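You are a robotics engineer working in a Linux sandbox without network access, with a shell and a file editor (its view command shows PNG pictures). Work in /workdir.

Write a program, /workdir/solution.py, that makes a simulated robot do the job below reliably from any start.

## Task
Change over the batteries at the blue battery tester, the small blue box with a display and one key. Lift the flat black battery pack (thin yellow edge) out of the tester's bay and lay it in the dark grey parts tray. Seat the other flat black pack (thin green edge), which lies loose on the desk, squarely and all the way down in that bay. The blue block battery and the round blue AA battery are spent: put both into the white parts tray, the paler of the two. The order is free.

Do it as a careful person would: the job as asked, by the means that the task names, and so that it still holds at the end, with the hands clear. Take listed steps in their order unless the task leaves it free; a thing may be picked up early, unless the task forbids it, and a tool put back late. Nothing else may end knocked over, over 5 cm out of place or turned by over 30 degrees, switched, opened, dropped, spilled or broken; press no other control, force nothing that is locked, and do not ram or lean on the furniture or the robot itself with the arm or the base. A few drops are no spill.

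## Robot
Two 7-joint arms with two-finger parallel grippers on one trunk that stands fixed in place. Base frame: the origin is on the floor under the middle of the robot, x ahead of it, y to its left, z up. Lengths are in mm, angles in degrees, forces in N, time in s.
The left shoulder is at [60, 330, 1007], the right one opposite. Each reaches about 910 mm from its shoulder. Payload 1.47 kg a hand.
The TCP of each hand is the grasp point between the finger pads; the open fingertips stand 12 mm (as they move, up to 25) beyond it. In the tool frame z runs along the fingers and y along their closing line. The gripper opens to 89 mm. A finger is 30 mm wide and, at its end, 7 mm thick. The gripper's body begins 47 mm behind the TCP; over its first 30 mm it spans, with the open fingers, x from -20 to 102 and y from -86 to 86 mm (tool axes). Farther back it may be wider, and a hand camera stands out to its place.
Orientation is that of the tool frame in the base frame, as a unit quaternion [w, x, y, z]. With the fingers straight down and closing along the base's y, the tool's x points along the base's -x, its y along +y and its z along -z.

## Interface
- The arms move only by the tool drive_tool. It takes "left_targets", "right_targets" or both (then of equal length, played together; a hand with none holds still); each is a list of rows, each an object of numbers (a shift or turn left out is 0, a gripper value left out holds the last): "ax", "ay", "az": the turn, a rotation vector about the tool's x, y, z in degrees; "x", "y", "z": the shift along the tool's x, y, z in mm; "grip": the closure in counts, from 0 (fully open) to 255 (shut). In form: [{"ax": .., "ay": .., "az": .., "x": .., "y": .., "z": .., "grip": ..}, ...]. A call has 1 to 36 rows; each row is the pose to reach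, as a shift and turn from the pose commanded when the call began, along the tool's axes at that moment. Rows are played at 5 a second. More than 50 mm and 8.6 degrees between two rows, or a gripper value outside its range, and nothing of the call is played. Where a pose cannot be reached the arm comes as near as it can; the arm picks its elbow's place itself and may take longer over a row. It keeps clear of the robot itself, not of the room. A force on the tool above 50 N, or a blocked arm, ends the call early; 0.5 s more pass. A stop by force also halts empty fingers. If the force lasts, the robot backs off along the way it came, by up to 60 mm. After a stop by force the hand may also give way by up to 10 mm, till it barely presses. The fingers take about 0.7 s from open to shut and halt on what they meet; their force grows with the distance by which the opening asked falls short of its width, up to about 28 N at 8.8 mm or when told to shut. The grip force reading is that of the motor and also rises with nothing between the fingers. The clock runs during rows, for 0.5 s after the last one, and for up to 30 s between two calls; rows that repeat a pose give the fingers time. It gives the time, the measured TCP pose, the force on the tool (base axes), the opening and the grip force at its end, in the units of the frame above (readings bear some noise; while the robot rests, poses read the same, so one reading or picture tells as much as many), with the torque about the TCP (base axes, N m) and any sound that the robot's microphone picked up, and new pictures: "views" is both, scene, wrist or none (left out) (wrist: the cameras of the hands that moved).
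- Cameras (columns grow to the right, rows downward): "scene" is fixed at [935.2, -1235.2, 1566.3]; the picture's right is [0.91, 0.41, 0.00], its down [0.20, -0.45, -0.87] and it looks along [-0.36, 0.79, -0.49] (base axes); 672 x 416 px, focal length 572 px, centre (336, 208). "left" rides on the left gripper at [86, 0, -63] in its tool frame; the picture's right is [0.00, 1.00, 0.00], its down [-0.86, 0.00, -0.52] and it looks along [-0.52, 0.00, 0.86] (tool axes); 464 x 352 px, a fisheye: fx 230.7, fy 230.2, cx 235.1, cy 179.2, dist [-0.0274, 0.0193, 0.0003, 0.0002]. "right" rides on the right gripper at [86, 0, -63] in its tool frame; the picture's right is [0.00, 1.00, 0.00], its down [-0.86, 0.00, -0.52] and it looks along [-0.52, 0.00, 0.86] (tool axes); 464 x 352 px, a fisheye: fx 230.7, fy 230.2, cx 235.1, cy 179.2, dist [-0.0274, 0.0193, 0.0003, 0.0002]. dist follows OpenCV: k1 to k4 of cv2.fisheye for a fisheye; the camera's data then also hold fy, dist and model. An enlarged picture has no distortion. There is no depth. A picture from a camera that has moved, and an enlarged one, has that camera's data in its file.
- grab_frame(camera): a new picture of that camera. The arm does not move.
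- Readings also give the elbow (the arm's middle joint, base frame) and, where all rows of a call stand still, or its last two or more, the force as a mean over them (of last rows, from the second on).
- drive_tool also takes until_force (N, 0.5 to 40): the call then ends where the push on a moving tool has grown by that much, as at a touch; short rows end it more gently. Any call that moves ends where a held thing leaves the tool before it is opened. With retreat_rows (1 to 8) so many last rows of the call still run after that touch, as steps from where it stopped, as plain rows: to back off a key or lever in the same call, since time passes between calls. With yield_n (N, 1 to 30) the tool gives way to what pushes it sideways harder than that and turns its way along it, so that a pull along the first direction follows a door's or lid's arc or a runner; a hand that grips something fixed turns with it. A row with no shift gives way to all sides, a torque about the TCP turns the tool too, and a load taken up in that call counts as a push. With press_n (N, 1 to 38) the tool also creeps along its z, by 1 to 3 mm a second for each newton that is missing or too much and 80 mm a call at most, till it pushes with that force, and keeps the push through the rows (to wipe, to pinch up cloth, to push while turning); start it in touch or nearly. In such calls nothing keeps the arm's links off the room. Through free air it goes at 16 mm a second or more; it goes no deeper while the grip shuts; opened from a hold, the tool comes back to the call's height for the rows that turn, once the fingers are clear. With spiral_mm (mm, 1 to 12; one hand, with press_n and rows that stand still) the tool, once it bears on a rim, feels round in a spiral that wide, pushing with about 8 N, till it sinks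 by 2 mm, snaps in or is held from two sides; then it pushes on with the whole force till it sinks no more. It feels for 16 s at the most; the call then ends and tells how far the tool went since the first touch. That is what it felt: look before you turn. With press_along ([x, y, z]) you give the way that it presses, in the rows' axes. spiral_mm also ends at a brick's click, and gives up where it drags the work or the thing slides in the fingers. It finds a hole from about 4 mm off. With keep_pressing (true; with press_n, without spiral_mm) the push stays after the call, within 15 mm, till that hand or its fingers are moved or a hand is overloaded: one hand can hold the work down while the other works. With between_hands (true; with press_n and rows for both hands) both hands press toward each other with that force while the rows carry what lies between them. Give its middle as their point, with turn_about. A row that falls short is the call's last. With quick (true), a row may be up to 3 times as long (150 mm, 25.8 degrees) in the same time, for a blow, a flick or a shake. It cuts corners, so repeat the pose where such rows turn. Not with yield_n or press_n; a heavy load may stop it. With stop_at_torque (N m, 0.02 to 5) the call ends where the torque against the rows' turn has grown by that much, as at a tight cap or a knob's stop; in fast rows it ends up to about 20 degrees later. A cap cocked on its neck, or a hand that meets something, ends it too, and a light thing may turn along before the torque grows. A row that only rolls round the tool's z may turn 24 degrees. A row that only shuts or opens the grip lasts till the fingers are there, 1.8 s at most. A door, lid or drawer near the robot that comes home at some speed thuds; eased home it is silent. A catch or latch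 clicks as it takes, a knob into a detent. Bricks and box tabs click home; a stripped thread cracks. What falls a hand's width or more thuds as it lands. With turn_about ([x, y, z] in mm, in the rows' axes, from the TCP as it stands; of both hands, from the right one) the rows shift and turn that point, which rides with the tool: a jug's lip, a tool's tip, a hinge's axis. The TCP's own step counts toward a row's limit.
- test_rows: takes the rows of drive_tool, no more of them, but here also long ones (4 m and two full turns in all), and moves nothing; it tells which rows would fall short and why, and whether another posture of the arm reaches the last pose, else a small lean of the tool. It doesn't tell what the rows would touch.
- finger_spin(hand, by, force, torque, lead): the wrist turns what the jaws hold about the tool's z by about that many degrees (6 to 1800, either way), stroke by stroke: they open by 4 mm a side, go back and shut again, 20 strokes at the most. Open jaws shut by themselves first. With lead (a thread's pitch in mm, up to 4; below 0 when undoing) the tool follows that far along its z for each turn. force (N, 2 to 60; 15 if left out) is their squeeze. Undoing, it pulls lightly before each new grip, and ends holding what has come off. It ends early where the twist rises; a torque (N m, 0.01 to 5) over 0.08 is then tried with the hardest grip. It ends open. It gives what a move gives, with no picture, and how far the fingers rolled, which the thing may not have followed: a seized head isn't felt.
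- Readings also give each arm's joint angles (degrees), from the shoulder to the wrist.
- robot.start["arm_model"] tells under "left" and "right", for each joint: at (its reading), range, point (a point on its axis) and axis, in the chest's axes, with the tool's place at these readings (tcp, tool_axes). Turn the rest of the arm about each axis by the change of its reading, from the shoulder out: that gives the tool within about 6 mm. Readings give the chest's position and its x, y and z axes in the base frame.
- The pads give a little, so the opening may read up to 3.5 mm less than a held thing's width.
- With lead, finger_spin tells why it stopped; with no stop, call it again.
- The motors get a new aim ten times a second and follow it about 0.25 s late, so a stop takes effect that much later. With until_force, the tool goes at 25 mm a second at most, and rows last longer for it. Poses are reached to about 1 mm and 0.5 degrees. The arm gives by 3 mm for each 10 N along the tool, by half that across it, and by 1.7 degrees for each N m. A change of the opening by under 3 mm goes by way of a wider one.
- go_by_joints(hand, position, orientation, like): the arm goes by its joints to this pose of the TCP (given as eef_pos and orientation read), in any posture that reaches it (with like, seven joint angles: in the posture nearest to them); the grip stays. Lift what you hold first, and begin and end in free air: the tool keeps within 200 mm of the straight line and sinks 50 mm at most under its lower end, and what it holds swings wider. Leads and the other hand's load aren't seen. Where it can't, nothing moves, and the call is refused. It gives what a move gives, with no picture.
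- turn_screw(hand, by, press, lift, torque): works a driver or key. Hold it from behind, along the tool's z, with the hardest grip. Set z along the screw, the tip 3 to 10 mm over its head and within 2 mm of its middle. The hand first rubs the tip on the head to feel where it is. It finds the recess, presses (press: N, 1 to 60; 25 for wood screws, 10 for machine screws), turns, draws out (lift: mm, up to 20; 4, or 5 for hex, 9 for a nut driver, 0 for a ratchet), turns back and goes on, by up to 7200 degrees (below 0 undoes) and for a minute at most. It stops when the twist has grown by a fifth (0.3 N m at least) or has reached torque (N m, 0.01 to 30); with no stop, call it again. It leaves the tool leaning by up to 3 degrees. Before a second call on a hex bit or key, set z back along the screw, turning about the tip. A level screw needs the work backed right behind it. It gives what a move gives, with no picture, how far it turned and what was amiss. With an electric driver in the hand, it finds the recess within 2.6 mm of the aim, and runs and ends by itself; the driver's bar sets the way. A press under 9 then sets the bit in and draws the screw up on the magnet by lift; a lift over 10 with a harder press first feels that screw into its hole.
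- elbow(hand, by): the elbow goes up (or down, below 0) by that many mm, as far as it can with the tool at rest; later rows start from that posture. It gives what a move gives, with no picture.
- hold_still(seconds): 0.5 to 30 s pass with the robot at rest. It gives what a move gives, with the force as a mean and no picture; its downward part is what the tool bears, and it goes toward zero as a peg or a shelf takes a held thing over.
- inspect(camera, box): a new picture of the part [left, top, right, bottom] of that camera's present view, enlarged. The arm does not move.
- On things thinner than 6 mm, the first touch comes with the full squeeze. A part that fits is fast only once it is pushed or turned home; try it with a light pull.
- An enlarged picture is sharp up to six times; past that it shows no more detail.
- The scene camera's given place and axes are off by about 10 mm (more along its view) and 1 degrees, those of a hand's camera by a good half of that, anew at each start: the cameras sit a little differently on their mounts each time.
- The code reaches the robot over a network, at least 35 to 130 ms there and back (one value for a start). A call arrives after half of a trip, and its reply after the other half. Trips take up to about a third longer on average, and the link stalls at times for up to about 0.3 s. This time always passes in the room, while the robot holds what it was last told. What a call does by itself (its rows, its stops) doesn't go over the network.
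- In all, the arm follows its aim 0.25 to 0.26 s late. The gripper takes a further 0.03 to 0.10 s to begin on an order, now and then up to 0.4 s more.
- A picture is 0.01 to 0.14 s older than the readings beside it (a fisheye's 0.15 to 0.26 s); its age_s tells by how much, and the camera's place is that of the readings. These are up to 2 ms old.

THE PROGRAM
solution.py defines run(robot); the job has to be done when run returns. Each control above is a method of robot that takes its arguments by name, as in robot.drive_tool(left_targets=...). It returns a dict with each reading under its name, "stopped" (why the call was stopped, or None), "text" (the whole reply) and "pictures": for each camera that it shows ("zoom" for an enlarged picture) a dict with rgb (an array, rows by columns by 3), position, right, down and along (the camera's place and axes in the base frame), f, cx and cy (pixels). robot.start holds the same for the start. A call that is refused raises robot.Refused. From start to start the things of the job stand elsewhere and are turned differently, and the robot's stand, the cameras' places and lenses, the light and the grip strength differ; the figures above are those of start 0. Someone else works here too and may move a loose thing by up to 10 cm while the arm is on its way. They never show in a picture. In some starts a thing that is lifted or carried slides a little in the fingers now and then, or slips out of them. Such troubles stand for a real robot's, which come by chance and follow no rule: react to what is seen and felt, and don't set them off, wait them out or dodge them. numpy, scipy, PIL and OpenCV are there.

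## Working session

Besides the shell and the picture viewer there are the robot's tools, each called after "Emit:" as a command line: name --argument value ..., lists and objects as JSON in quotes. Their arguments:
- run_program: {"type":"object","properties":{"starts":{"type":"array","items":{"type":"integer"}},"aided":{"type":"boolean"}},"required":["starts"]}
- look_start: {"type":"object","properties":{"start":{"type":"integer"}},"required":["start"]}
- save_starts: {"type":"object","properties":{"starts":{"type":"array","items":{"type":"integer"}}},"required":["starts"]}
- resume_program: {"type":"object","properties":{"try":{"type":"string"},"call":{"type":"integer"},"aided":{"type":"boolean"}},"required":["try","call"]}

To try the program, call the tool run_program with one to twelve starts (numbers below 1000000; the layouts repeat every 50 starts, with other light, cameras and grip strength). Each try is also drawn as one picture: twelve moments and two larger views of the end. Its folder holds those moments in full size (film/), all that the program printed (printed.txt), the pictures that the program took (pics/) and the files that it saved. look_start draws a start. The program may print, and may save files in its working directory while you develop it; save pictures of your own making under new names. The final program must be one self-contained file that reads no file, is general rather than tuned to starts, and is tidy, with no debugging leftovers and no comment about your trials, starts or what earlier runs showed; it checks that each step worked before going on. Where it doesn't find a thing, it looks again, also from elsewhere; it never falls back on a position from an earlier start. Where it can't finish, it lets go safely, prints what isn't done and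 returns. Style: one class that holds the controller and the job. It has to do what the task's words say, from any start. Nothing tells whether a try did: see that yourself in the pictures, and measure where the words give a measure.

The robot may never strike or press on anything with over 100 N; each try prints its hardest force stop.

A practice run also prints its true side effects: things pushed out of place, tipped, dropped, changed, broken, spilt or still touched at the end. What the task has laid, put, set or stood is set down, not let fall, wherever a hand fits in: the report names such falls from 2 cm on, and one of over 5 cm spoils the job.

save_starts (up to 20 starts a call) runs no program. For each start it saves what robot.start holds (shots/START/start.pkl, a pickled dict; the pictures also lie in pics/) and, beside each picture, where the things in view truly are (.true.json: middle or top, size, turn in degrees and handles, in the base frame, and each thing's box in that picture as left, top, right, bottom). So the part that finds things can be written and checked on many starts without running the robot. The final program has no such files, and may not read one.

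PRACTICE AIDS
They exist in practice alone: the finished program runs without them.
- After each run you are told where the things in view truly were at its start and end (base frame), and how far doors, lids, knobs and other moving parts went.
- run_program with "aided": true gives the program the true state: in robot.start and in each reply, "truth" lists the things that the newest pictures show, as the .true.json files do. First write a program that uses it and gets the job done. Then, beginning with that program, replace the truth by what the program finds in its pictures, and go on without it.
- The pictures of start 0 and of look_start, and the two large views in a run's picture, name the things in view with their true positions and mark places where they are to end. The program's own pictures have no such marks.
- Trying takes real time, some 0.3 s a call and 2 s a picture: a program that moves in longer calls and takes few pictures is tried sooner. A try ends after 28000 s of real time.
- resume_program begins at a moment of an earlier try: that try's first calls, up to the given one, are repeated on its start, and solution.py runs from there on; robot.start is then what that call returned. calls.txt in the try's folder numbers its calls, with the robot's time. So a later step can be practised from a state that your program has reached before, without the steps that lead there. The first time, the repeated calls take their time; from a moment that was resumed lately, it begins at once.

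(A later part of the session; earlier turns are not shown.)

Emit:
run_program --starts '[624,626,630,638,641,645,646,648,666,667]'

```text
start 624: the program ran to its end; ended at 343 s after 273 calls; force stops 0; side effects: none; picture: runs/033_start624/film.png
truly, at the start (base frame, mm): yellow-edged battery pack middle [832.0, -100.0, 767.0], turned -90.0 degrees; grey parts tray top [692.0, -385.0, 751.0], turned -137.0 degrees; green-edged battery pack middle [613.0, -112.0, 753.0], turned 4.0 degrees; battery tester bay top [832.0, -100.0, 764.0], turned -90.0 degrees; block battery middle [716.0, 200.0, 759.0], turned -90.0 degrees; white parts tray top [711.0, 350.0, 751.0], turned -10.0 degrees; aa battery middle [720.0, -12.0, 757.0], turned -54.0 degrees
truly, at the end (base frame, mm): yellow-edged battery pack middle [693.0, -387.0, 755.0], turned -137.0 degrees; grey parts tray top [692.0, -385.0, 751.0], turned -137.0 degrees; green-edged battery pack middle [832.0, -100.0, 767.0], turned -90.0 degrees; battery tester bay top [832.0, -100.0, 764.0], turned -90.0 degrees; block battery middle [730.0, 344.0, 760.0], turned -9.0 degrees; white parts tray top [711.0, 350.0, 751.0], turned -10.0 degrees; aa battery middle [684.0, 353.0, 759.0], turned 80.0 degrees; parts tray middle [692.0, -385.0, 758.0], turned -137.0 degrees
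truly, parts that move: test key slides from 0 (shut) to 2 (open) mm: -0 at the start, -0 to -0 on the way, -0 at the end; tweezer leg turns from 0 (shut) to 4 (open) degrees: -0 at the start, -0 to -0 on the way, -0 at the end; swivel cap turns from 0 (shut) to 360 (open) degrees: -0 at the start, -0 to -0 on the way, -0 at the end; thumb stick turns from 0 (shut) to 20 (open) degrees: 0 at the start, 0 to 0 on the way, 0 at the end; top pedestal drawer slides from 0 (shut) to 455 (open) mm: 0 at the start, 0 to 0 on the way, 0 at the end; thumb stick turns from 0 (shut) to 20 (open) degrees: 0 at the start, 0 to 0 on the way, 0 at the end; flex contact pad turns from 0 (shut) to 50 (open) degrees: 2.1 at the start, 2.1 to 2.1 on the way, 2.1 at the end; thumb stick turns from 0 (shut) to 20 (open) degrees: 0 at the start, 0 to 0 on the way, 0 at the end
yellow pack: stopped in row 7 (right hand): the held thing left the tool; the commanded pose is now the measured one
Done: all four batteries are seen in their places.

start 626: the program ran to its end; ended at 287 s after 231 calls; force stops 0; side effects: none; picture: runs/033_start626/film.png
truly, at the start (base frame, mm): yellow-edged battery pack middle [782.0, -100.0, 767.0], turned -90.0 degrees; grey parts tray top [568.0, -322.0, 751.0], turned 56.0 degrees; green-edged battery pack middle [534.0, -104.0, 753.0], turned 156.0 degrees; battery tester bay top [782.0, -100.0, 764.0], turned -90.0 degrees; block battery middle [666.0, 200.0, 759.0], turned -90.0 degrees; white parts tray top [545.0, 137.0, 751.0], turned 34.0 degrees; aa battery middle [661.0, 81.0, 757.0], turned -32.0 degrees; parts tray middle [545.0, 137.0, 758.0], turned 34.0 degrees; parts tray middle [568.0, -322.0, 758.0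], turned 56.0 degrees; test key middle [745.0, -124.0, 768.0], slid to -0.0 (shut 0.0, open 2.0); thumb stick middle [776.0, 226.0, 781.0], turned to 0.0 degrees (shut 0.0, open 20.0); battery tester middle [770.0, -100.0, 759.0], turned -90.0 degrees
truly, at the end (base frame, mm): yellow-edged battery pack middle [569.0, -322.0, 755.0], turned 56.0 degrees; grey parts tray top [568.0, -322.0, 751.0], turned 56.0 degrees; green-edged battery pack middle [782.0, -101.0, 767.0], turned -90.0 degrees; battery tester bay top [782.0, -101.0, 764.0], turned -90.0 degrees; block battery middle [559.0, 148.0, 760.0], turned -146.0 degrees; white parts tray top [545.0, 137.0, 751.0], turned 34.0 degrees; aa battery middle [522.0, 121.0, 759.0], turned -56.0 degrees; parts tray middle [568.0, -322.0, 758.0], turned 56.0 degrees
truly, parts that move: test key slides from 0 (shut) to 2 (open) mm: -0 at the start, -0 to -0 on the way, -0 at the end; thumb stick turns from 0 (shut) to 20 (open) degrees: 0 at the start, 0 to 0 on the way, 0 at the end; tweezer leg turns from 0 (shut) to 4 (open) degrees: -0 at the start, -0 to -0 on the way, -0 at the end; swivel cap turns from 0 (shut) to 360 (open) degrees: -0 at the start, -0 to -0 on the way, -0 at the end; ribbon cable turns from 0 (shut) to 50 (open) degrees: 0.1 at the start, 0.1 to 0.1 on the way, 0.1 at the end; ribbon loop turns from 0 (shut) to 50 (open) degrees: -0 at the start, -0 to -0 on the way, -0 at the end; flex contact pad turns from 0 (shut) to 50 (open) degrees: 2.1 at the start, 2.1 to 2.1 on the way, 2.1 at the end; thumb stick turns from 0 (shut) to 20 (open) degrees: 0 at the start, 0 to 0 on the way, 0 at the end
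Done: all four batteries are seen in their places.

start 630: the program ran to its end; ended at 280 s after 230 calls; force stops 0; side effects: none; picture: runs/033_start630/film.png
truly, at the start (base frame, mm): yellow-edged battery pack middle [782.0, -150.0, 767.0], turned -90.0 degrees; grey parts tray top [547.0, -434.0, 751.0], turned 64.0 degrees; green-edged battery pack middle [671.0, -364.0, 753.0], turned 7.0 degrees; battery tester bay top [782.0, -150.0, 764.0], turned -90.0 degrees; block battery middle [666.0, 150.0, 759.0], turned -90.0 degrees; white parts tray top [564.0, 3.0, 751.0], turned -73.0 degrees; aa battery middle [664.0, -64.0, 757.0], turned -29.0 degrees; parts tray middle [564.0, 3.0, 758.0], turned -73.0 degrees; parts tray middle [547.0, -434.0, 758.0], turned 64.0 degrees; thumb stick middle [776.0, 176.0, 781.0], turned to 0.0 degrees (shut 0.0, open 20.0); pair of tweezers middle [782.0, 1.0, 755.0], turned -134.0 degrees; tweezer leg middle [778.0, -12.0, 755.0], turned to -0.0 degrees (shut 0.0, open 4.0); test key middle [745.0, -174.0, 768.0], slid to -0.0 (shut 0.0, open 2.0); ribbon loop middle [821.0, 144.0, 776.0], turned to -0.0 degrees (shut 0.0, open 50.0); swivel cap middle [829.0, 49.0, 758.0], turned to -0.0 degrees (shut 0.0, open 360.0); opened gamepad middle [816.0, 182.0, 764.0], turned -90.0 degrees
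truly, at the end (base frame, mm): yellow-edged battery pack middle [548.0, -436.0, 755.0], turned 53.0 degrees; grey parts tray top [547.0, -434.0, 751.0], turned 64.0 degrees; green-edged battery pack middle [782.0, -152.0, 767.0], turned -90.0 degrees; battery tester bay top [782.0, -151.0, 764.0], turned -90.0 degrees; block battery middle [557.0, 20.0, 760.0], turned -74.0 degrees; white parts tray top [564.0, 3.0, 751.0], turned -73.0 degrees; aa battery middle [568.0, -15.0, 759.0], turned 16.0 degrees; parts tray middle [547.0, -434.0, 758.0], turned 64.0 degrees; antistatic brush middle [748.0, -474.0, 758.0], turned -82.0 degrees
truly, parts that move: thumb stick turns from 0 (shut) to 20 (open) degrees: 0 at the start, 0 to 0 on the way, 0 at the end; tweezer leg turns from 0 (shut) to 4 (open) degrees: -0 at the start, -0 to -0 on the way, -0 at the end; test key slides from 0 (shut) to 2 (open) mm: -0 at the start, -0 to -0 on the way, -0 at the end; ribbon loop turns from 0 (shut) to 50 (open) degrees: -0 at the start, -0 to -0 on the way, -0 at the end; swivel cap turns from 0 (shut) to 360 (open) degrees: -0 at the start, -0 to -0 on the way, -0 at the end; thumb stick turns from 0 (shut) to 20 (open) degrees: 0 at the start, 0 to 0 on the way, 0 at the end; thumb stick turns from 0 (shut) to 20 (open) degrees: 0 at the start, 0 to 0 on the way, 0 at the end; flex contact pad turns from 0 (shut) to 50 (open) degrees: 2.1 at the start, 2.1 to 2.1 on the way, 2.1 at the end
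Done: all four batteries are seen in their places.

start 638: the program ran to its end; ended at 408 s after 312 calls; force stops 0; side effects: none; picture: runs/033_start638/film.png
truly, at the start (base frame, mm): yellow-edged battery pack middle [832.0, -50.0, 767.0], turned -90.0 degrees; grey parts tray top [665.0, -329.0, 751.0], turned 89.0 degrees; green-edged battery pack middle [725.0, 37.0, 753.0], turned 112.0 degrees; battery tester bay top [832.0, -50.0, 764.0], turned -90.0 degrees; block battery middle [716.0, 250.0, 759.0], turned -90.0 degrees; white parts tray top [604.0, 410.0, 751.0], turned 39.0 degrees; aa battery middle [729.0, 126.0, 757.0], turned -132.0 degrees; parts tray middle [604.0, 410.0, 758.0], turned 39.0 degrees; thumb stick middle [826.0, 276.0, 781.0], turned to 0.0 degrees (shut 0.0, open 20.0); ribbon cable middle [854.0, 254.0, 773.0], turned to 0.1 degrees (shut 0.0, open 50.0); ribbon loop middle [871.0, 244.0, 776.0], turned to -0.0 degrees (shut 0.0, open 50.0); opened gamepad middle [866.0, 282.0, 764.0], turned -90.0 degrees; thumb stick middle [887.0, 308.0, 784.0], turned to 0.0 degrees (shut 0.0, open 20.0); pair of tweezers middle [832.0, 101.0, 755.0], turned -134.0 degrees; tweezer leg middle [828.0, 88.0, 755.0], turned to -0.0 degrees (shut 0.0, open 4.0); flex contact pad middle [896.0, 221.0, 775.0], turned to 2.1 degrees (shut 0.0, open 50.0)
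truly, at the end (base frame, mm): yellow-edged battery pack middle [666.0, -327.0, 755.0], turned -91.0 degrees; grey parts tray top [665.0, -329.0, 751.0], turned 89.0 degrees; green-edged battery pack middle [831.0, -48.0, 767.0], turned -90.0 degrees; battery tester bay top [831.0, -48.0, 764.0], turned -90.0 degrees; block battery middle [618.0, 423.0, 760.0], turned -141.0 degrees; white parts tray top [604.0, 410.0, 751.0], turned 39.0 degrees; aa battery middle [587.0, 395.0, 759.0], turned 129.0 degrees; parts tray middle [604.0, 410.0, 758.0], turned 39.0 degrees; parts tray middle [665.0, -329.0, 758.0], turned 89.0 degrees
truly, parts that move: thumb stick turns from 0 (shut) to 20 (open) degrees: 0 at the start, 0 to 0 on the way, 0 at the end; ribbon cable turns from 0 (shut) to 50 (open) degrees: 0.1 at the start, 0.1 to 0.1 on the way, 0.1 at the end; ribbon loop turns from 0 (shut) to 50 (open) degrees: -0 at the start, -0 to -0 on the way, -0 at the end; thumb stick turns from 0 (shut) to 20 (open) degrees: 0 at the start, 0 to 0 on the way, 0 at the end; tweezer leg turns from 0 (shut) to 4 (open) degrees: -0 at the start, -0 to -0 on the way, -0 at the end; flex contact pad turns from 0 (shut) to 50 (open) degrees: 2.1 at the start, 2.1 to 2.1 on the way, 2.1 at the end; test key slides from 0 (shut) to 2 (open) mm: -0 at the start, -0 to -0 on the way, -0 at the end; swivel cap turns from 0 (shut) to 360 (open) degrees: -0 at the start, -0 to -0 on the way, -0 at the end
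AA battery: stopped in row 9 (left hand): the held thing left the tool; the commanded pose is now the measured one
Done: all four batteries are seen in their places.

start 641: the program ran to its end; ended at 377 s after 295 calls; force stops 0; side effects: none; picture: runs/033_start641/film.png
truly, at the start (base frame, mm): yellow-edged battery pack middle [732.0, -150.0, 767.0], turned -90.0 degrees; grey parts tray top [548.0, -164.0, 751.0], turned -8.0 degrees; green-edged battery pack middle [450.0, -258.0, 753.0], turned 117.0 degrees; battery tester bay top [732.0, -150.0, 764.0], turned -90.0 degrees; block battery middle [616.0, 150.0, 759.0], turned -90.0 degrees; white parts tray top [458.0, 12.0, 751.0], turned -179.0 degrees; aa battery middle [635.0, -43.0, 757.0], turned -17.0 degrees; red circuit board middle [715.0, -370.0, 753.0], turned -90.0 degrees; parts tray middle [548.0, -164.0, 758.0], turned -8.0 degrees; parts tray middle [458.0, 12.0, 758.0], turned -179.0 degrees; test key middle [695.0, -174.0, 768.0], slid to -0.0 (shut 0.0, open 2.0); antistatic brush middle [698.0, -474.0, 758.0], turned -82.0 degrees; battery tester middle [720.0, -150.0, 759.0], turned -90.0 degrees; thumb stick middle [726.0, 177.0, 781.0], turned to 0.0 degrees (shut 0.0, open 20.0); heat key middle [787.0, -584.0, 770.0], slid to -0.0 (shut 0.0, open 2.0); ribbon cable middle [754.0, 154.0, 773.0], turned to 0.1 degrees (shut 0.0, open 50.0)
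truly, at the end (base frame, mm): yellow-edged battery pack middle [548.0, -165.0, 755.0], turned -8.0 degrees; grey parts tray top [548.0, -164.0, 751.0], turned -8.0 degrees; green-edged battery pack middle [732.0, -150.0, 767.0], turned -90.0 degrees; battery tester bay top [732.0, -150.0, 764.0], turned -90.0 degrees; block battery middle [478.0, 14.0, 760.0], turned -179.0 degrees; white parts tray top [458.0, 12.0, 751.0], turned -179.0 degrees; aa battery middle [430.0, 14.0, 759.0], turned 92.0 degrees; antistatic brush middle [698.0, -474.0, 758.0], turned -82.0 degrees; cordless soldering iron middle [728.0, 617.0, 762.0], turned -90.0 degrees
truly, parts that move: test key slides from 0 (shut) to 2 (open) mm: -0 at the start, -0 to -0 on the way, -0 at the end; thumb stick turns from 0 (shut) to 20 (open) degrees: 0 at the start, 0 to 0 on the way, 0 at the end; heat key slides from 0 (shut) to 2 (open) mm: -0 at the start, -0 to -0 on the way, -0 at the end; ribbon cable turns from 0 (shut) to 50 (open) degrees: 0.1 at the start, 0.1 to 0.1 on the way, 0.1 at the end; tweezer leg turns from 0 (shut) to 4 (open) degrees: -0 at the start, -0 to -0 on the way, -0 at the end; swivel cap turns from 0 (shut) to 360 (open) degrees: -0 at the start, -0 to -0 on the way, -0 at the end; thumb stick turns from 0 (shut) to 20 (open) degrees: 0 at the start, 0 to 0 on the way, 0 at the end; ribbon loop turns from 0 (shut) to 50 (open) degrees: -0 at the start, -0 to -0 on the way, -0 at the end
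green pack: stopped in row 8 (right hand): the held thing left the tool; the commanded pose is now the measured one
Done: all four batteries are seen in their places.

start 645: the program ran to its end; ended at 361 s after 296 calls; force stops 0; side effects: none; picture: runs/033_start645/film.png
truly, at the start (base frame, mm): yellow-edged battery pack middle [782.0, -100.0, 767.0], turned -90.0 degrees; grey parts tray top [505.0, -384.0, 751.0], turned -35.0 degrees; green-edged battery pack middle [542.0, -190.0, 753.0], turned -101.0 degrees; battery tester bay top [782.0, -100.0, 764.0], turned -90.0 degrees; block battery middle [666.0, 200.0, 759.0], turned -90.0 degrees; white parts tray top [580.0, 332.0, 751.0], turned 29.0 degrees; aa battery middle [706.0, -32.0, 757.0], turned -178.0 degrees; parts tray middle [505.0, -384.0, 758.0], turned -35.0 degrees; parts tray middle [580.0, 332.0, 758.0], turned 29.0 degrees; test key middle [745.0, -124.0, 768.0], slid to -0.0 (shut 0.0, open 2.0); battery tester middle [770.0, -100.0, 759.0], turned -90.0 degrees; thumb stick middle [776.0, 226.0, 781.0], turned to 0.0 degrees (shut 0.0, open 20.0); red circuit board middle [765.0, -320.0, 753.0], turned -90.0 degrees
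truly, at the end (base frame, mm): yellow-edged battery pack middle [506.0, -387.0, 755.0], turned 145.0 degrees; grey parts tray top [505.0, -384.0, 751.0], turned -35.0 degrees; green-edged battery pack middle [783.0, -100.0, 767.0], turned -90.0 degrees; battery tester bay top [783.0, -100.0, 764.0], turned -90.0 degrees; block battery middle [597.0, 344.0, 760.0], turned -151.0 degrees; white parts tray top [580.0, 332.0, 751.0], turned 29.0 degrees; aa battery middle [564.0, 323.0, 759.0], turned -62.0 degrees; parts tray middle [505.0, -384.0, 758.0], turned -35.0 degrees; parts tray middle [580.0, 332.0, 758.0], turned 29.0 degrees
truly, parts that move: test key slides from 0 (shut) to 2 (open) mm: -0 at the start, -0 to -0 on the way, -0 at the end; thumb stick turns from 0 (shut) to 20 (open) degrees: 0 at the start, 0 to 0 on the way, 0 at the end; tweezer leg turns from 0 (shut) to 4 (open) degrees: -0 at the start, -0 to -0 on the way, -0 at the end; swivel cap turns from 0 (shut) to 360 (open) degrees: -0 at the start, -0 to -0 on the way, -0 at the end; flex contact pad turns from 0 (shut) to 50 (open) degrees: 2.1 at the start, 2.1 to 2.1 on the way, 2.1 at the end; ribbon cable turns from 0 (shut) to 50 (open) degrees: 0.1 at the start, 0.1 to 0.1 on the way, 0.1 at the end; ribbon loop turns from 0 (shut) to 50 (open) degrees: -0 at the start, -0 to -0 on the way, -0 at the end; thumb stick turns from 0 (shut) to 20 (open) degrees: 0 at the start, 0 to 0 on the way, 0 at the end
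yellow pack: it found no way there; nothing moved
Done: all four batteries are seen in their places.

start 646: the program ran to its end; ended at 624 s after 522 calls; force stops 0; side effects: none; picture: runs/033_start646/film.png
truly, at the start (base frame, mm): yellow-edged battery pack middle [832.0, -50.0, 767.0], turned -90.0 degrees; grey parts tray top [679.0, -400.0, 751.0], turned -134.0 degrees; green-edged battery pack middle [664.0, -240.0, 753.0], turned -62.0 degrees; battery tester bay top [832.0, -50.0, 764.0], turned -90.0 degrees; block battery middle [716.0, 250.0, 759.0], turned -90.0 degrees; white parts tray top [646.0, 361.0, 751.0], turned -47.0 degrees; aa battery middle [749.0, 139.0, 757.0], turned 86.0 degrees; parts tray middle [646.0, 361.0, 758.0], turned -47.0 degrees; parts tray middle [679.0, -400.0, 758.0], turned -134.0 degrees; thumb stick middle [826.0, 276.0, 781.0], turned to 0.0 degrees (shut 0.0, open 20.0); pair of tweezers middle [832.0, 101.0, 755.0], turned -134.0 degrees
truly, at the end (base frame, mm): yellow-edged battery pack middle [678.0, -401.0, 755.0], turned -156.0 degrees; grey parts tray top [679.0, -400.0, 751.0], turned -134.0 degrees; green-edged battery pack middle [832.0, -50.0, 767.0], turned -90.0 degrees; battery tester bay top [832.0, -50.0, 764.0], turned -90.0 degrees; block battery middle [658.0, 345.0, 760.0], turned -47.0 degrees; white parts tray top [646.0, 361.0, 751.0], turned -47.0 degrees; aa battery middle [631.0, 378.0, 759.0], turned 43.0 degrees; parts tray middle [646.0, 361.0, 758.0], turned -47.0 degrees; parts tray middle [679.0, -400.0, 758.0], turned -134.0 degrees
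truly, parts that move: thumb stick turns from 0 (shut) to 20 (open) degrees: 0 at the start, 0 to 0 on the way, 0 at the end; test key slides from 0 (shut) to 2 (open) mm: -0 at the start, -0 to -0 on the way, -0 at the end; tweezer leg turns from 0 (shut) to 4 (open) degrees: -0 at the start, -0 to -0 on the way, -0 at the end; swivel cap turns from 0 (shut) to 360 (open) degrees: -0 at the start, -0 to -0 on the way, -0 at the end; heat key slides from 0 (shut) to 2 (open) mm: -0 at the start, -0 to -0 on the way, -0 at the end; top pedestal drawer slides from 0 (shut) to 455 (open) mm: 0 at the start, 0 to 0 on the way, 0 at the end; thumb stick turns from 0 (shut) to 20 (open) degrees: 0 at the start, 0 to 0 on the way, 0 at the end; thumb stick turns from 0 (shut) to 20 (open) degrees: 0 at the start, 0 to 0 on the way, 0 at the end
AA battery: the AA battery is not seen where it was
AA battery: the fingers met something beside it
AA battery: the fingers met something beside it
AA battery: the fingers met something beside it
AA battery: the fingers met something beside it
AA battery: the fingers met something beside it
yellow pack: stopped in row 4 (right hand): the held thing left the tool; the commanded pose is now the measured one
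AA battery: the fingers met something beside it
AA battery: the fingers met something beside it
AA battery: the fingers met something beside it
AA battery: the fingers met something beside it
Done: all four batteries are seen in their places.

start 648: the program ran to its end; ended at 414 s after 310 calls; force stops 0; side effects: none; picture: runs/033_start648/film.png
truly, at the start (base frame, mm): yellow-edged battery pack middle [832.0, -150.0, 767.0], turned -90.0 degrees; grey parts tray top [639.0, -90.0, 751.0], turned -79.0 degrees; green-edged battery pack middle [554.0, -364.0, 753.0], turned -138.0 degrees; battery tester bay top [832.0, -150.0, 764.0], turned -90.0 degrees; block battery middle [716.0, 150.0, 759.0], turned -90.0 degrees; white parts tray top [569.0, 39.0, 751.0], turned -162.0 degrees; aa battery middle [732.0, -84.0, 757.0], turned 133.0 degrees; parts tray middle [569.0, 39.0, 758.0], turned -162.0 degrees; parts tray middle [639.0, -90.0, 758.0], turned -79.0 degrees; thumb stick middle [826.0, 176.0, 781.0], turned to 0.0 degrees (shut 0.0, open 20.0); pair of tweezers middle [832.0, 1.0, 755.0], turned -134.0 degrees; tweezer leg middle [828.0, -12.0, 755.0], turned to -0.0 degrees (shut 0.0, open 4.0)
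truly, at the end (base frame, mm): yellow-edged battery pack middle [641.0, -87.0, 755.0], turned -66.0 degrees; grey parts tray top [639.0, -90.0, 751.0], turned -79.0 degrees; green-edged battery pack middle [830.0, -149.0, 767.0], turned -90.0 degrees; battery tester bay top [831.0, -149.0, 764.0], turned -90.0 degrees; block battery middle [587.0, 46.0, 760.0], turned -162.0 degrees; white parts tray top [569.0, 39.0, 751.0], turned -162.0 degrees; aa battery middle [542.0, 31.0, 759.0], turned -72.0 degrees
truly, parts that move: thumb stick turns from 0 (shut) to 20 (open) degrees: 0 at the start, 0 to 0 on the way, 0 at the end; tweezer leg turns from 0 (shut) to 4 (open) degrees: -0 at the start, -0 to -0 on the way, -0 at the end; test key slides from 0 (shut) to 2 (open) mm: -0 at the start, -0 to -0 on the way, -0 at the end; thumb stick turns from 0 (shut) to 20 (open) degrees: 0 at the start, 0 to 0 on the way, 0 at the end; thumb stick turns from 0 (shut) to 20 (open) degrees: 0 at the start, 0 to 0 on the way, 0 at the end; ribbon cable turns from 0 (shut) to 50 (open) degrees: 0.1 at the start, 0.1 to 0.1 on the way, 0.1 at the end; ribbon loop turns from 0 (shut) to 50 (open) degrees: -0 at the start, -0 to -0 on the way, -0 at the end; swivel cap turns from 0 (shut) to 360 (open) degrees: -0 at the start, -0 to -0 on the way, -0 at the end
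block battery: stopped in row 10 (left hand): the held thing left the tool; the commanded pose is now the measured one
Done: all four batteries are seen in their places.

start 666: the program ran to its end; ended at 296 s after 235 calls; force stops 0; side effects: none; picture: runs/033_start666/film.png
truly, at the start (base frame, mm): yellow-edged battery pack middle [782.0, -100.0, 767.0], turned -90.0 degrees; grey parts tray top [595.0, -261.0, 751.0], turned -130.0 degrees; green-edged battery pack middle [666.0, -69.0, 753.0], turned -148.0 degrees; battery tester bay top [782.0, -100.0, 764.0], turned -90.0 degrees; block battery middle [666.0, 200.0, 759.0], turned -90.0 degrees; white parts tray top [511.0, 46.0, 751.0], turned 140.0 degrees; aa battery middle [654.0, 68.0, 757.0], turned -162.0 degrees; parts tray middle [511.0, 46.0, 758.0], turned 140.0 degrees; parts tray middle [595.0, -261.0, 758.0], turned -130.0 degrees; thumb stick middle [776.0, 226.0, 781.0], turned to 0.0 degrees (shut 0.0, open 20.0)
truly, at the end (base frame, mm): yellow-edged battery pack middle [594.0, -260.0, 755.0], turned 51.0 degrees; grey parts tray top [595.0, -261.0, 751.0], turned -130.0 degrees; green-edged battery pack middle [781.0, -101.0, 767.0], turned -90.0 degrees; battery tester bay top [781.0, -101.0, 764.0], turned -90.0 degrees; block battery middle [523.0, 34.0, 760.0], turned -40.0 degrees; white parts tray top [511.0, 46.0, 751.0], turned 140.0 degrees; aa battery middle [492.0, 65.0, 759.0], turned -130.0 degrees; parts tray middle [595.0, -261.0, 758.0], turned -130.0 degrees
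truly, parts that move: thumb stick turns from 0 (shut) to 20 (open) degrees: 0 at the start, 0 to 0 on the way, 0 at the end; test key slides from 0 (shut) to 2 (open) mm: -0 at the start, -0 to -0 on the way, -0 at the end; tweezer leg turns from 0 (shut) to 4 (open) degrees: -0 at the start, -0 to -0 on the way, -0 at the end; swivel cap turns from 0 (shut) to 360 (open) degrees: -0 at the start, -0 to -0 on the way, -0 at the end; thumb stick turns from 0 (shut) to 20 (open) degrees: 0 at the start, 0 to 0 on the way, 0 at the end; flex contact pad turns from 0 (shut) to 50 (open) degrees: 2.1 at the start, 2.1 to 2.1 on the way, 2.1 at the end; thumb stick turns from 0 (shut) to 20 (open) degrees: 0 at the start, 0 to 0 on the way, 0 at the end; ribbon cable turns from 0 (shut) to 50 (open) degrees: 0.1 at the start, 0.1 to 0.1 on the way, 0.1 at the end
Done: all four batteries are seen in their places.

start 667: the program ran to its end; ended at 479 s after 353 calls; force stops 0; side effects: none; picture: runs/033_start667/film.png
truly, at the start (base frame, mm): yellow-edged battery pack middle [732.0, -150.0, 767.0], turned -90.0 degrees; grey parts tray top [524.0, -163.0, 751.0], turned -9.0 degrees; green-edged battery pack middle [433.0, 17.0, 753.0], turned 117.0 degrees; battery tester bay top [732.0, -150.0, 764.0], turned -90.0 degrees; block battery middle [616.0, 150.0, 759.0], turned -90.0 degrees; white parts tray top [563.0, 315.0, 751.0], turned 32.0 degrees; aa battery middle [628.0, -39.0, 757.0], turned 69.0 degrees; parts tray middle [563.0, 315.0, 758.0], turned 32.0 degrees; thumb stick middle [726.0, 176.0, 781.0], turned to 0.0 degrees (shut 0.0, open 20.0); parts tray middle [524.0, -163.0, 758.0], turned -9.0 degrees; pair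 of tweezers middle [732.0, 1.0, 755.0], turned -134.0 degrees; opened gamepad middle [766.0, 182.0, 764.0], turned -90.0 degrees; tweezer leg middle [728.0, -12.0, 755.0], turned to -0.0 degrees (shut 0.0, open 4.0); thumb stick middle [787.0, 208.0, 784.0], turned to 0.0 degrees (shut 0.0, open 20.0)
truly, at the end (base frame, mm): yellow-edged battery pack middle [524.0, -161.0, 755.0], turned -9.0 degrees; grey parts tray top [524.0, -163.0, 751.0], turned -9.0 degrees; green-edged battery pack middle [731.0, -149.0, 767.0], turned -90.0 degrees; battery tester bay top [731.0, -150.0, 764.0], turned -90.0 degrees; block battery middle [579.0, 326.0, 760.0], turned -148.0 degrees; white parts tray top [563.0, 315.0, 751.0], turned 32.0 degrees; aa battery middle [543.0, 303.0, 759.0], turned 122.0 degrees; parts tray middle [563.0, 315.0, 758.0], turned 32.0 degrees; antistatic brush middle [698.0, -474.0, 758.0], turned -82.0 degrees; cordless soldering iron middle [728.0, 617.0, 762.0], turned -90.0 degrees
truly, parts that move: thumb stick turns from 0 (shut) to 20 (open) degrees: 0 at the start, 0 to 0 on the way, 0 at the end; tweezer leg turns from 0 (shut) to 4 (open) degrees: -0 at the start, -0 to -0 on the way, -0 at the end; thumb stick turns from 0 (shut) to 20 (open) degrees: 0 at the start, 0 to 0 on the way, 0 at the end; test key slides from 0 (shut) to 2 (open) mm: -0 at the start, -0 to -0 on the way, -0 at the end; swivel cap turns from 0 (shut) to 360 (open) degrees: -0 at the start, -0 to -0 on the way, -0 at the end; flex contact pad turns from 0 (shut) to 50 (open) degrees: 2.1 at the start, 2.1 to 2.1 on the way, 2.1 at the end; ribbon cable turns from 0 (shut) to 50 (open) degrees: 0.1 at the start, 0.1 to 0.1 on the way, 0.1 at the end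; ribbon loop turns from 0 (shut) to 50 (open) degrees: -0 at the start, -0 to -0 on the way, -0 at the end
AA battery: stopped in row 14 (left hand): the held thing left the tool; the commanded pose is now the measured one
Done: all four batteries are seen in their places.
```

```bash
cd /workdir && cat pk.py; ls runs/033_start646/pics | grep png | tr '\n' ' ' | head -c 2500; echo; ls runs/033_start646
```

```text
import sys,glob
from PIL import Image, ImageDraw
import numpy as np
run=glob.glob(f'runs/{sys.argv[1]}*')[0]
calls=[l.split() for l in open(run+'/calls.txt')]; ins=[c for c in calls if c[3]=='inspect']; P=sorted(glob.glob(run+'/pics/*_zoom.png'),key=lambda f:int(f.split('/')[-1].split('_')[0]))
ks=[int(a) for a in sys.argv[3:]]; S=int(sys.argv[2]); C=1560//S
if len(ks)==2: ks=list(range(ks[0],ks[1]))
o=Image.new('RGB',(S*min(C,len(ks)),S*((len(ks)+C-1)//C)))
for i,k in enumerate(ks):
    f=np.array(Image.open(P[k]).convert('RGB').resize((S,S)),float); m=Image.fromarray(np.clip(255*(f/np.percentile(f,99.5))**.7,0,255).astype(np.uint8))
    ImageDraw.Draw(m).text((3,3),f'{k} {ins[k][1]}s',fill='yellow'); o.paste(m,(S*(i%C),S*(i//C)))
o.save('v/a.png'); print(len(P),len(ins))
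000_left.png 000_right.png 000_scene.png 005_zoom.png 008_zoom.png 012_zoom.png 016_zoom.png 019_zoom.png 023_zoom.png 026_zoom.png 030_zoom.png 035_zoom.png 038_zoom.png 042_zoom.png 046_zoom.png 049_zoom.png 053_zoom.png 056_zoom.png 060_zoom.png 063_zoom.png 067_zoom.png 072_zoom.png 076_zoom.png 077_zoom.png 082_zoom.png 083_zoom.png 086_zoom.png 087_zoom.png 092_zoom.png 102_zoom.png 112_zoom.png 113_zoom.png 116_zoom.png 117_zoom.png 120_zoom.png 121_zoom.png 125_zoom.png 126_zoom.png 131_zoom.png 135_zoom.png 136_zoom.png 140_zoom.png 143_zoom.png 146_zoom.png 151_zoom.png 159_zoom.png 160_zoom.png 163_zoom.png 164_zoom.png 168_zoom.png 172_zoom.png 180_zoom.png 181_zoom.png 184_zoom.png 185_zoom.png 189_zoom.png 193_zoom.png 201_zoom.png 202_zoom.png 205_zoom.png 206_zoom.png 209_zoom.png 214_zoom.png 222_zoom.png 223_zoom.png 226_zoom.png 227_zoom.png 230_zoom.png 235_zoom.png 242_zoom.png 243_zoom.png 247_zoom.png 248_zoom.png 252_zoom.png 253_zoom.png 256_zoom.png 257_zoom.png 262_zoom.png 274_zoom.png 275_zoom.png 278_zoom.png 279_zoom.png 283_zoom.png 292_zoom.png 301_zoom.png 302_zoom.png 303_zoom.png 304_zoom.png 307_zoom.png 308_zoom.png 311_zoom.png 312_zoom.png 316_zoom.png 320_zoom.png 335_zoom.png 336_zoom.png 340_zoom.png 341_zoom.png 347_zoom.png 356_zoom.png 359_zoom.png 362_zoom.png 371_zoom.png 372_zoom.png 373_zoom.png 375_zoom.png 379_zoom.png 380_zoom.png 383_zoom.png 384_zoom.png 387_zoom.png 388_zoom.png 391_zoom.png 392_zoom.png 395_zoom.png 400_zoom.png 407_zoom.png 408_zoom.png 411_zoom.png 412_zoom.png 415_zoom.png 419_zoom.png 427_zoom.png 428_zoom.png 431_zoom.png 432_zoom.png 435_zoom.png 439_zoom.png 447_zoom.png 448_zoom.png 451_zoom.png 452_zoom.png 455_zoom.png 459_zoom.png 467_zoom.png 468_zoom.png 471_zoom.png 472_zoom.png 475_zoom.png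 479_zoom.png 494_zoom.png 495_zoom.png 498_zoom.png 499_zoom.png 503_zoom.png 512_zoom.png 520_zoom.png 521_zoom.png 524_zoom.png 525_zoom.png 529_zoom.png 530_zoom.png 531_zoom.png 532_zoom.png 535_zoom.png 536_zoom.png 537_zoom.png 538_zoom.png 543_zoom.png 544_zoom.png 547_zoom.png 548_zoom.png 551_zoom.png 552_zoom.png 555_zoom.png 556_zoom.png 560_zoom.png 561_zoom.png 562_zoom.png 563_zoom.png 566_zoom.png 567_zoom.png 568_zoom.png 569_zoom.png 
calls.txt
film
film.png
pics
printed.txt
solution.py
```

View /workdir/runs/033_start646/film.png

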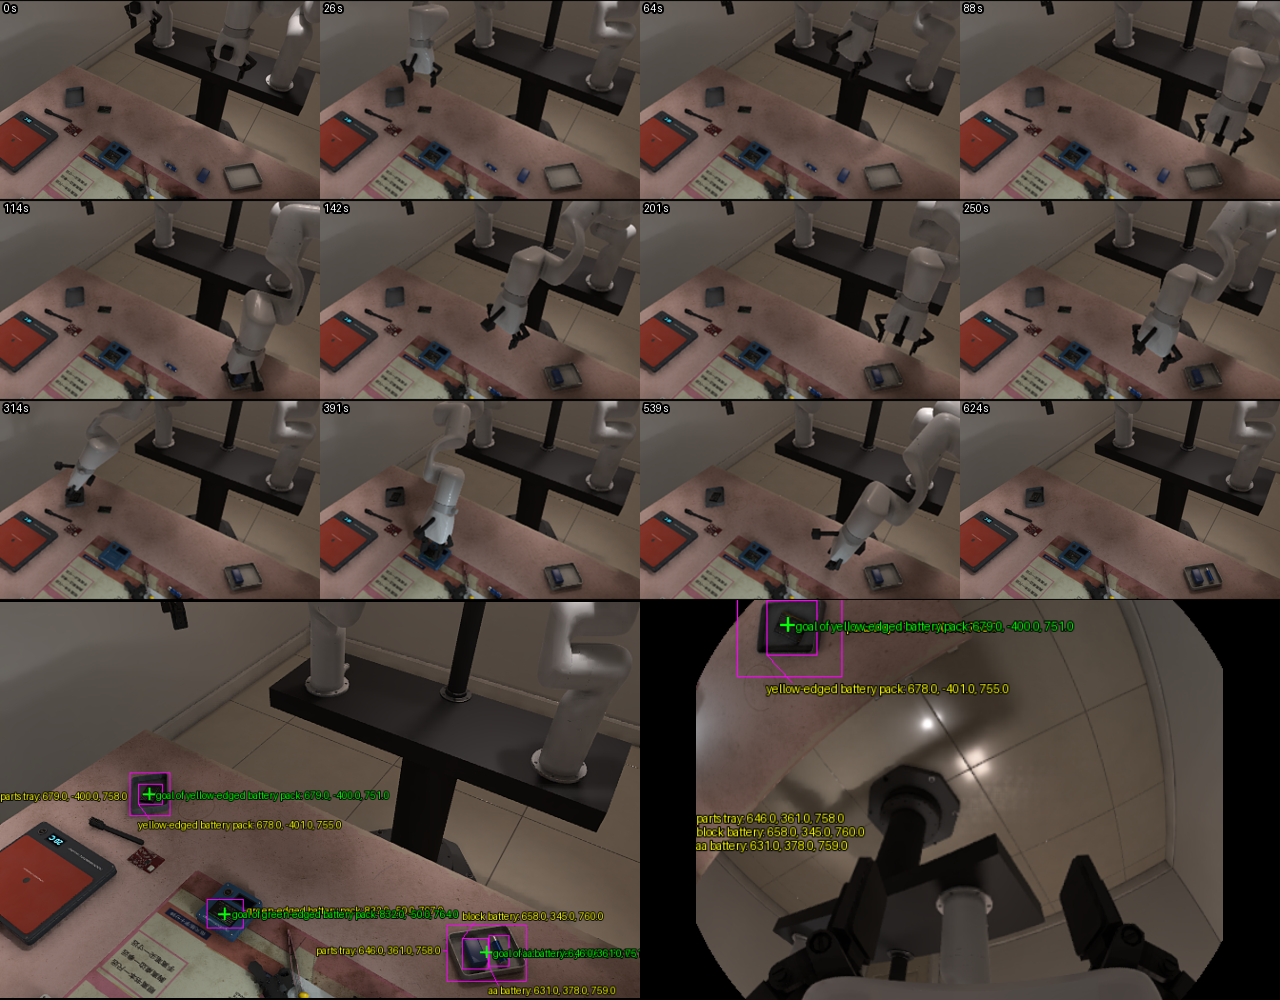

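```bash
cd /workdir && python3 pk.py 033_start646 260 33 63
```

```text
171 171
```

View /workdir/v/a.png

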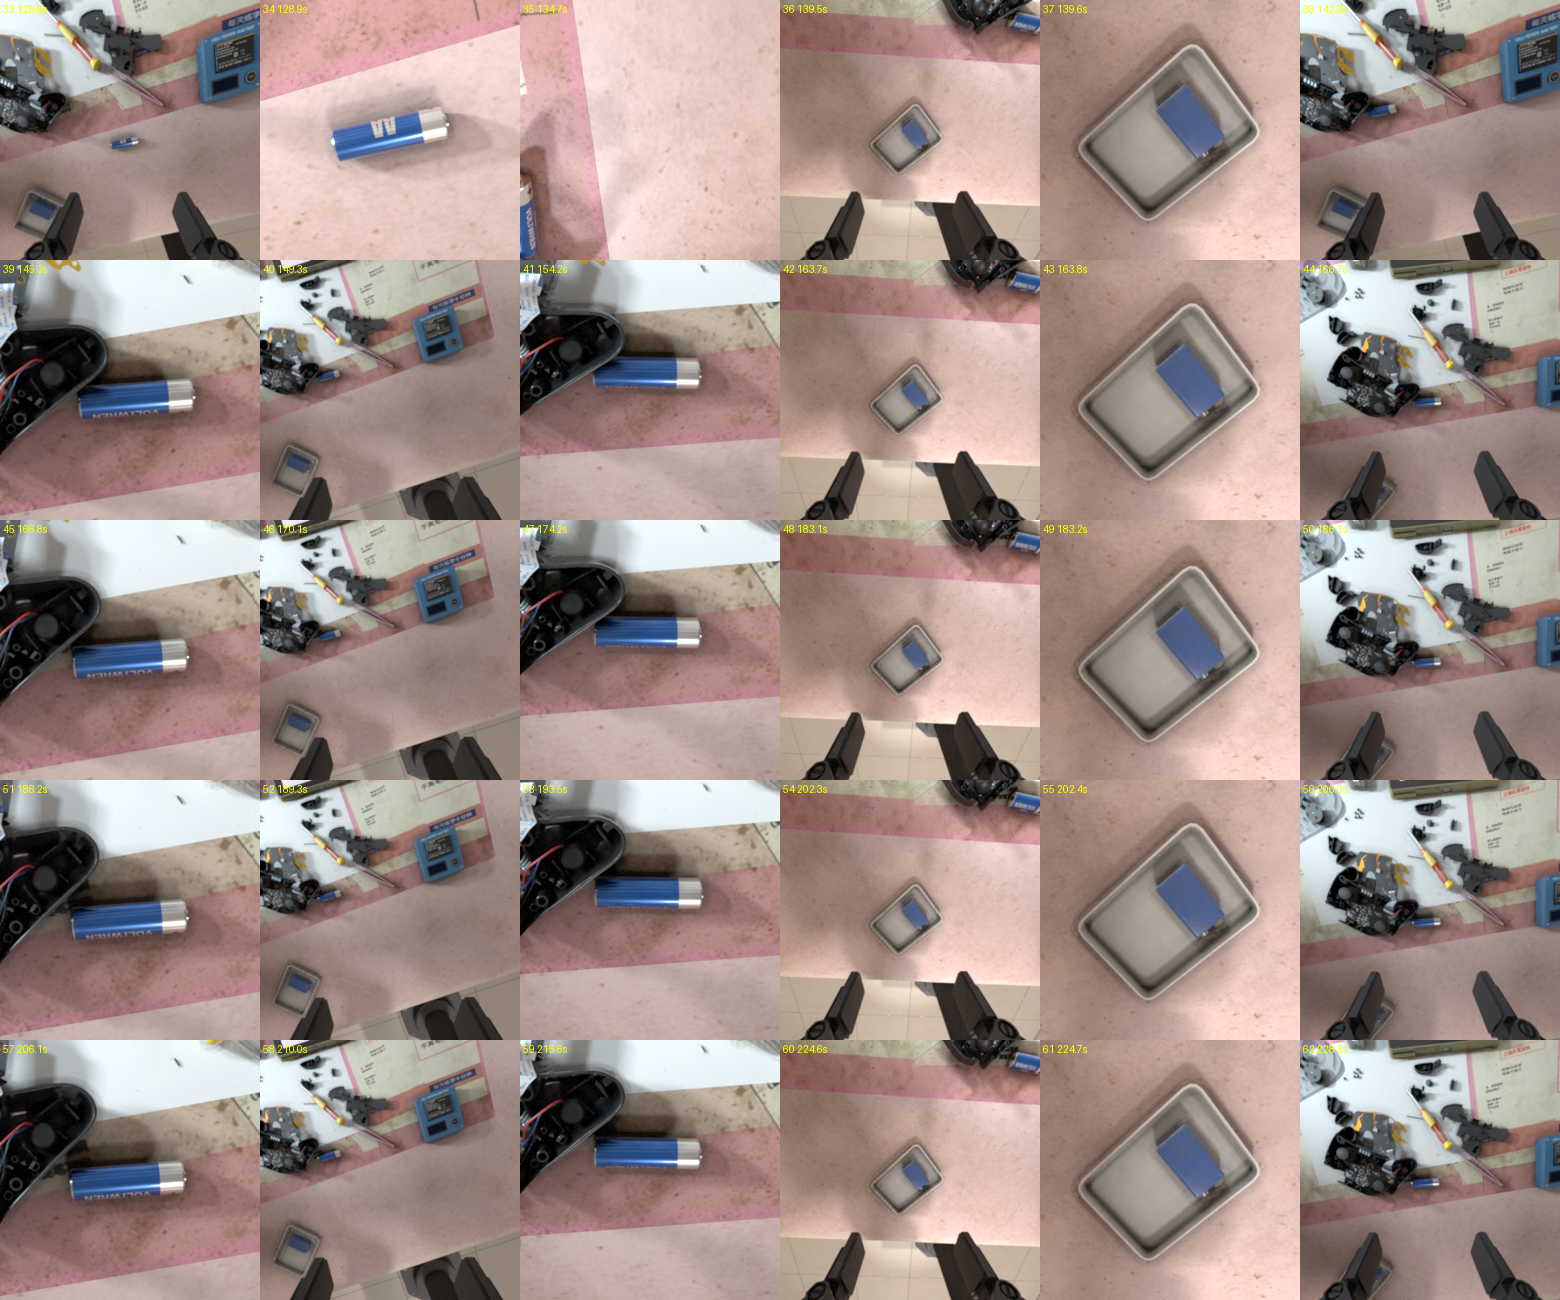

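```bash
cd /workdir && grep -n -i -E "refus|no way" -B6 -A8 runs/033_start645/calls.txt | cut -c1-160 | head -60; sed -n '150,200p' runs/033_start645/calls.txt | tr '\n' ';' | cut -c1-1800; echo; grep -l "no way there" runs/*/printed.txt; grep -c REFUSED runs/*/log.txt | grep -v ":0"
```

```text
150 198.7 s drive_tool;151 200.1 s drive_tool;152 204.4 s drive_tool;153 205.6 s hold_still;154 205.7 s inspect;155 208.9 s drive_tool;156 210.7 s drive_tool;157 212.0 s drive_tool;158 212.8 s drive_tool;159 214.1 s drive_tool;160 217.3 s go_by_joints;161 218.6 s hold_still;162 218.6 s inspect;163 218.7 s inspect;164 218.9 s inspect;165 219.1 s inspect;166 221.0 s go_by_joints;167 222.2 s hold_still;168 222.3 s inspect;169 222.5 s inspect;170 224.5 s go_by_joints;171 227.5 s go_by_joints;172 228.8 s hold_still;173 228.8 s inspect;174 229.1 s inspect;175 231.1 s go_by_joints;176 232.4 s hold_still;177 232.4 s inspect;178 234.8 s go_by_joints;179 236.7 s drive_tool;180 237.9 s hold_still;181 238.0 s inspect;182 239.0 s drive_tool;183 243.4 s drive_tool;184 244.3 s drive_tool;185 246.1 s drive_tool;186 248.0 s drive_tool;187 250.8 s drive_tool;188 254.7 s drive_tool;189 256.6 s drive_tool;190 257.9 s drive_tool;191 258.9 s drive_tool;192 260.3 s drive_tool;193 261.6 s go_by_joints;194 262.9 s hold_still;195 262.9 s inspect;196 263.0 s inspect;197 264.3 s go_by_joints;198 265.5 s hold_still;199 265.6 s inspect;200 265.7 s inspect;

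runs/014_start224/printed.txt
runs/033_start645/printed.txt
runs/017_start245/log.txt:1
runs/029_start517/log.txt:1
```

```bash
cd /workdir && python3 pk.py 033_start645 220 42 63
```

```text
104 104
```

View /workdir/v/a.png

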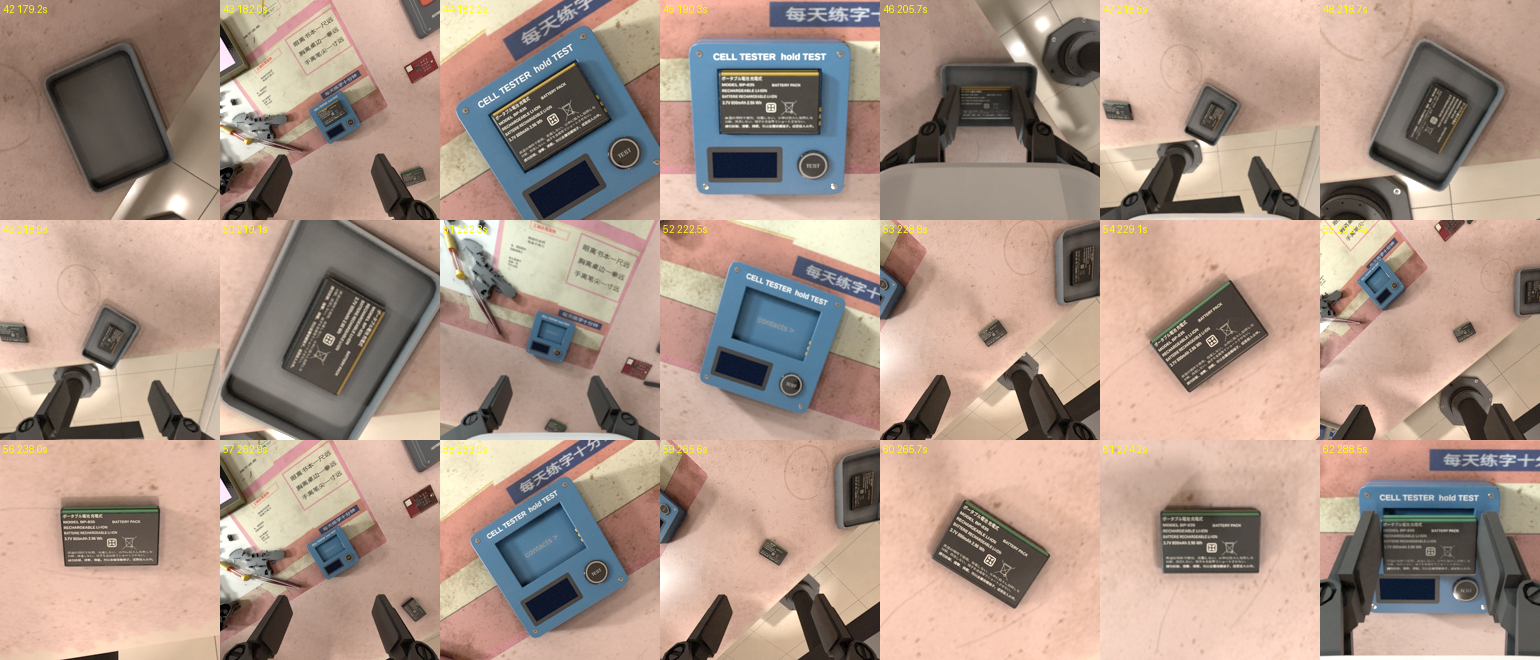

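```bash
cd /workdir && grep -B7 -A4 REFUSED runs/017_start245/log.txt | cut -c1-260; echo; grep -B7 -A4 REFUSED runs/029_start517/log.txt | cut -c1-260; sed -n '128,150p' runs/033_start645/calls.txt | tr '\n' ';'; echo; sed -n '255,296p' runs/033_start645/calls.txt | tr '\n' ';'
```

```text
167  235.8     lower 38.4 touched True F [-1.0, -0.1, -0.3] z 778.6 held [559.9 319.8 766.1] yaw -61.0 tilt 0.4 
169  239.2   find white tray
174  244.9     locate #47 l white tray 15 [579.2 332.5 766.4] yaw 28.2 tilt 0.0 true [580.0, 332.0, 751.0] yaw 29.0 tilt None z None 
175  244.9     locate #48 l white tray 20 [579.4 332.4 766.4] yaw 28.8 tilt 0.0 true [580.0, 332.0, 751.0] yaw 29.0 tilt None z None 
175  244.9     locate #48 l block battery 60 [599.3 339.1 767.9] yaw -60.9 tilt 0.0 true [599.0, 341.0, 760.0] yaw -151.0 tilt 90 z [751.0, 769.0] 
175  244.9     locate #48 l AA battery 60 [561.9 313.2 764.7] yaw 118.8 tilt 0.0 true [558.0, 322.0, 759.0] yaw -61.0 tilt 39 z [748.0, 769.0] 
175  244.9   find AA battery
177  247.2     REFUSED go_by_joints it found no way there; nothing moved
180  251.7     locate #49 r white tray 15 [580.  331.3 766.4] yaw 28.4 tilt 0.0 true [580.0, 332.0, 751.0] yaw 29.0 tilt None z None 
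180  251.7     locate #49 r block battery 15 [600.9 338.4 767.9] yaw -59.7 tilt 0.0 true [599.0, 341.0, 760.0] yaw -151.0 tilt 90 z [751.0, 769.0] 
180  251.7     locate #49 r AA battery 15 [563.6 312.1 764.7] yaw 118.4 tilt 0.0 true [558.0, 322.0, 759.0] yaw -61.0 tilt 39 z [748.0, 769.0] 
181  251.7     locate #50 r AA battery 20 [563.2 311.6 764.7] yaw 118.1 tilt 0.0 true [558.0, 322.0, 759.0] yaw -61.0 tilt 39 z [748.0, 769.0] 

162  227.7     pick AA battery
164  233.4       lower 41.0 touched False F [0.1, -0.2, 0.5] z 775.4 
166  236.1     pick AA battery w 13.8 top 764.1 depth 12.7 F [-0.1, -0.1, 0.3] q [ 31.8  54.4   2.   66.9  -1.7  58.4 -77.1] 
168  240.9     STOP stopped in row 10 (left hand): the held thing left the tool; the commanded pose is now the measured one
168  240.9     -> transfer raised RuntimeError('stopped in row 10 (left hand): the held thing left the tool; the commanded pose is now the measured one')
168  240.9   recover
170  244.0   find white tray
173  247.2     REFUSED go_by_joints it found no way there; nothing moved
176  251.6     locate #47 r white tray 15 [563.1 313.9 765.8] yaw 32.2 tilt 0.0 true [563.0, 315.0, 751.0] yaw 32.0 tilt None z None 
177  251.6     locate #48 r white tray 20 [563.1 313.8 765.8] yaw 32.1 tilt 0.0 true [563.0, 315.0, 751.0] yaw 32.0 tilt None z None 
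177  251.6     locate #48 r block battery 60 [579.8 321.8 767.3] yaw -57.3 tilt 0.0 true [578.0, 325.0, 760.0] yaw -148.0 tilt 90 z [751.0, 769.0] 
177  251.6   find AA battery
128 168.7 s go_by_joints;129 171.3 s go_by_joints;130 172.5 s hold_still;131 172.6 s inspect;132 172.8 s inspect;133 175.2 s go_by_joints;134 177.8 s go_by_joints;135 179.1 s hold_still;136 179.1 s inspect;137 179.2 s inspect;138 180.7 s go_by_joints;139 182.0 s hold_still;140 182.0 s inspect;141 182.2 s inspect;142 184.4 s go_by_joints;143 187.3 s go_by_joints;144 189.0 s drive_tool;145 190.2 s hold_still;146 190.3 s inspect;147 191.8 s drive_tool;148 196.0 s drive_tool;149 196.9 s drive_tool;150 198.7 s drive_tool;
255 330.6 s go_by_joints;256 333.2 s go_by_joints;257 334.6 s hold_still;258 334.6 s inspect;259 334.7 s inspect;260 335.0 s inspect;261 335.2 s inspect;262 336.5 s go_by_joints;263 337.8 s hold_still;264 337.8 s inspect;265 338.0 s inspect;266 338.2 s inspect;267 338.4 s inspect;268 340.8 s go_by_joints;269 343.2 s go_by_joints;270 344.5 s hold_still;271 344.5 s inspect;272 344.6 s inspect;273 345.0 s inspect;274 345.2 s inspect;275 345.4 s inspect;276 345.5 s inspect;277 346.6 s go_by_joints;278 347.8 s hold_still;279 347.9 s inspect;280 348.1 s inspect;281 350.6 s go_by_joints;282 353.2 s go_by_joints;283 354.5 s hold_still;284 354.5 s inspect;285 354.6 s inspect;286 354.9 s inspect;287 355.1 s inspect;288 356.4 s go_by_joints;289 357.7 s hold_still;290 357.7 s inspect;291 357.9 s inspect;292 358.1 s inspect;293 358.3 s inspect;294 360.6 s go_by_joints;
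```

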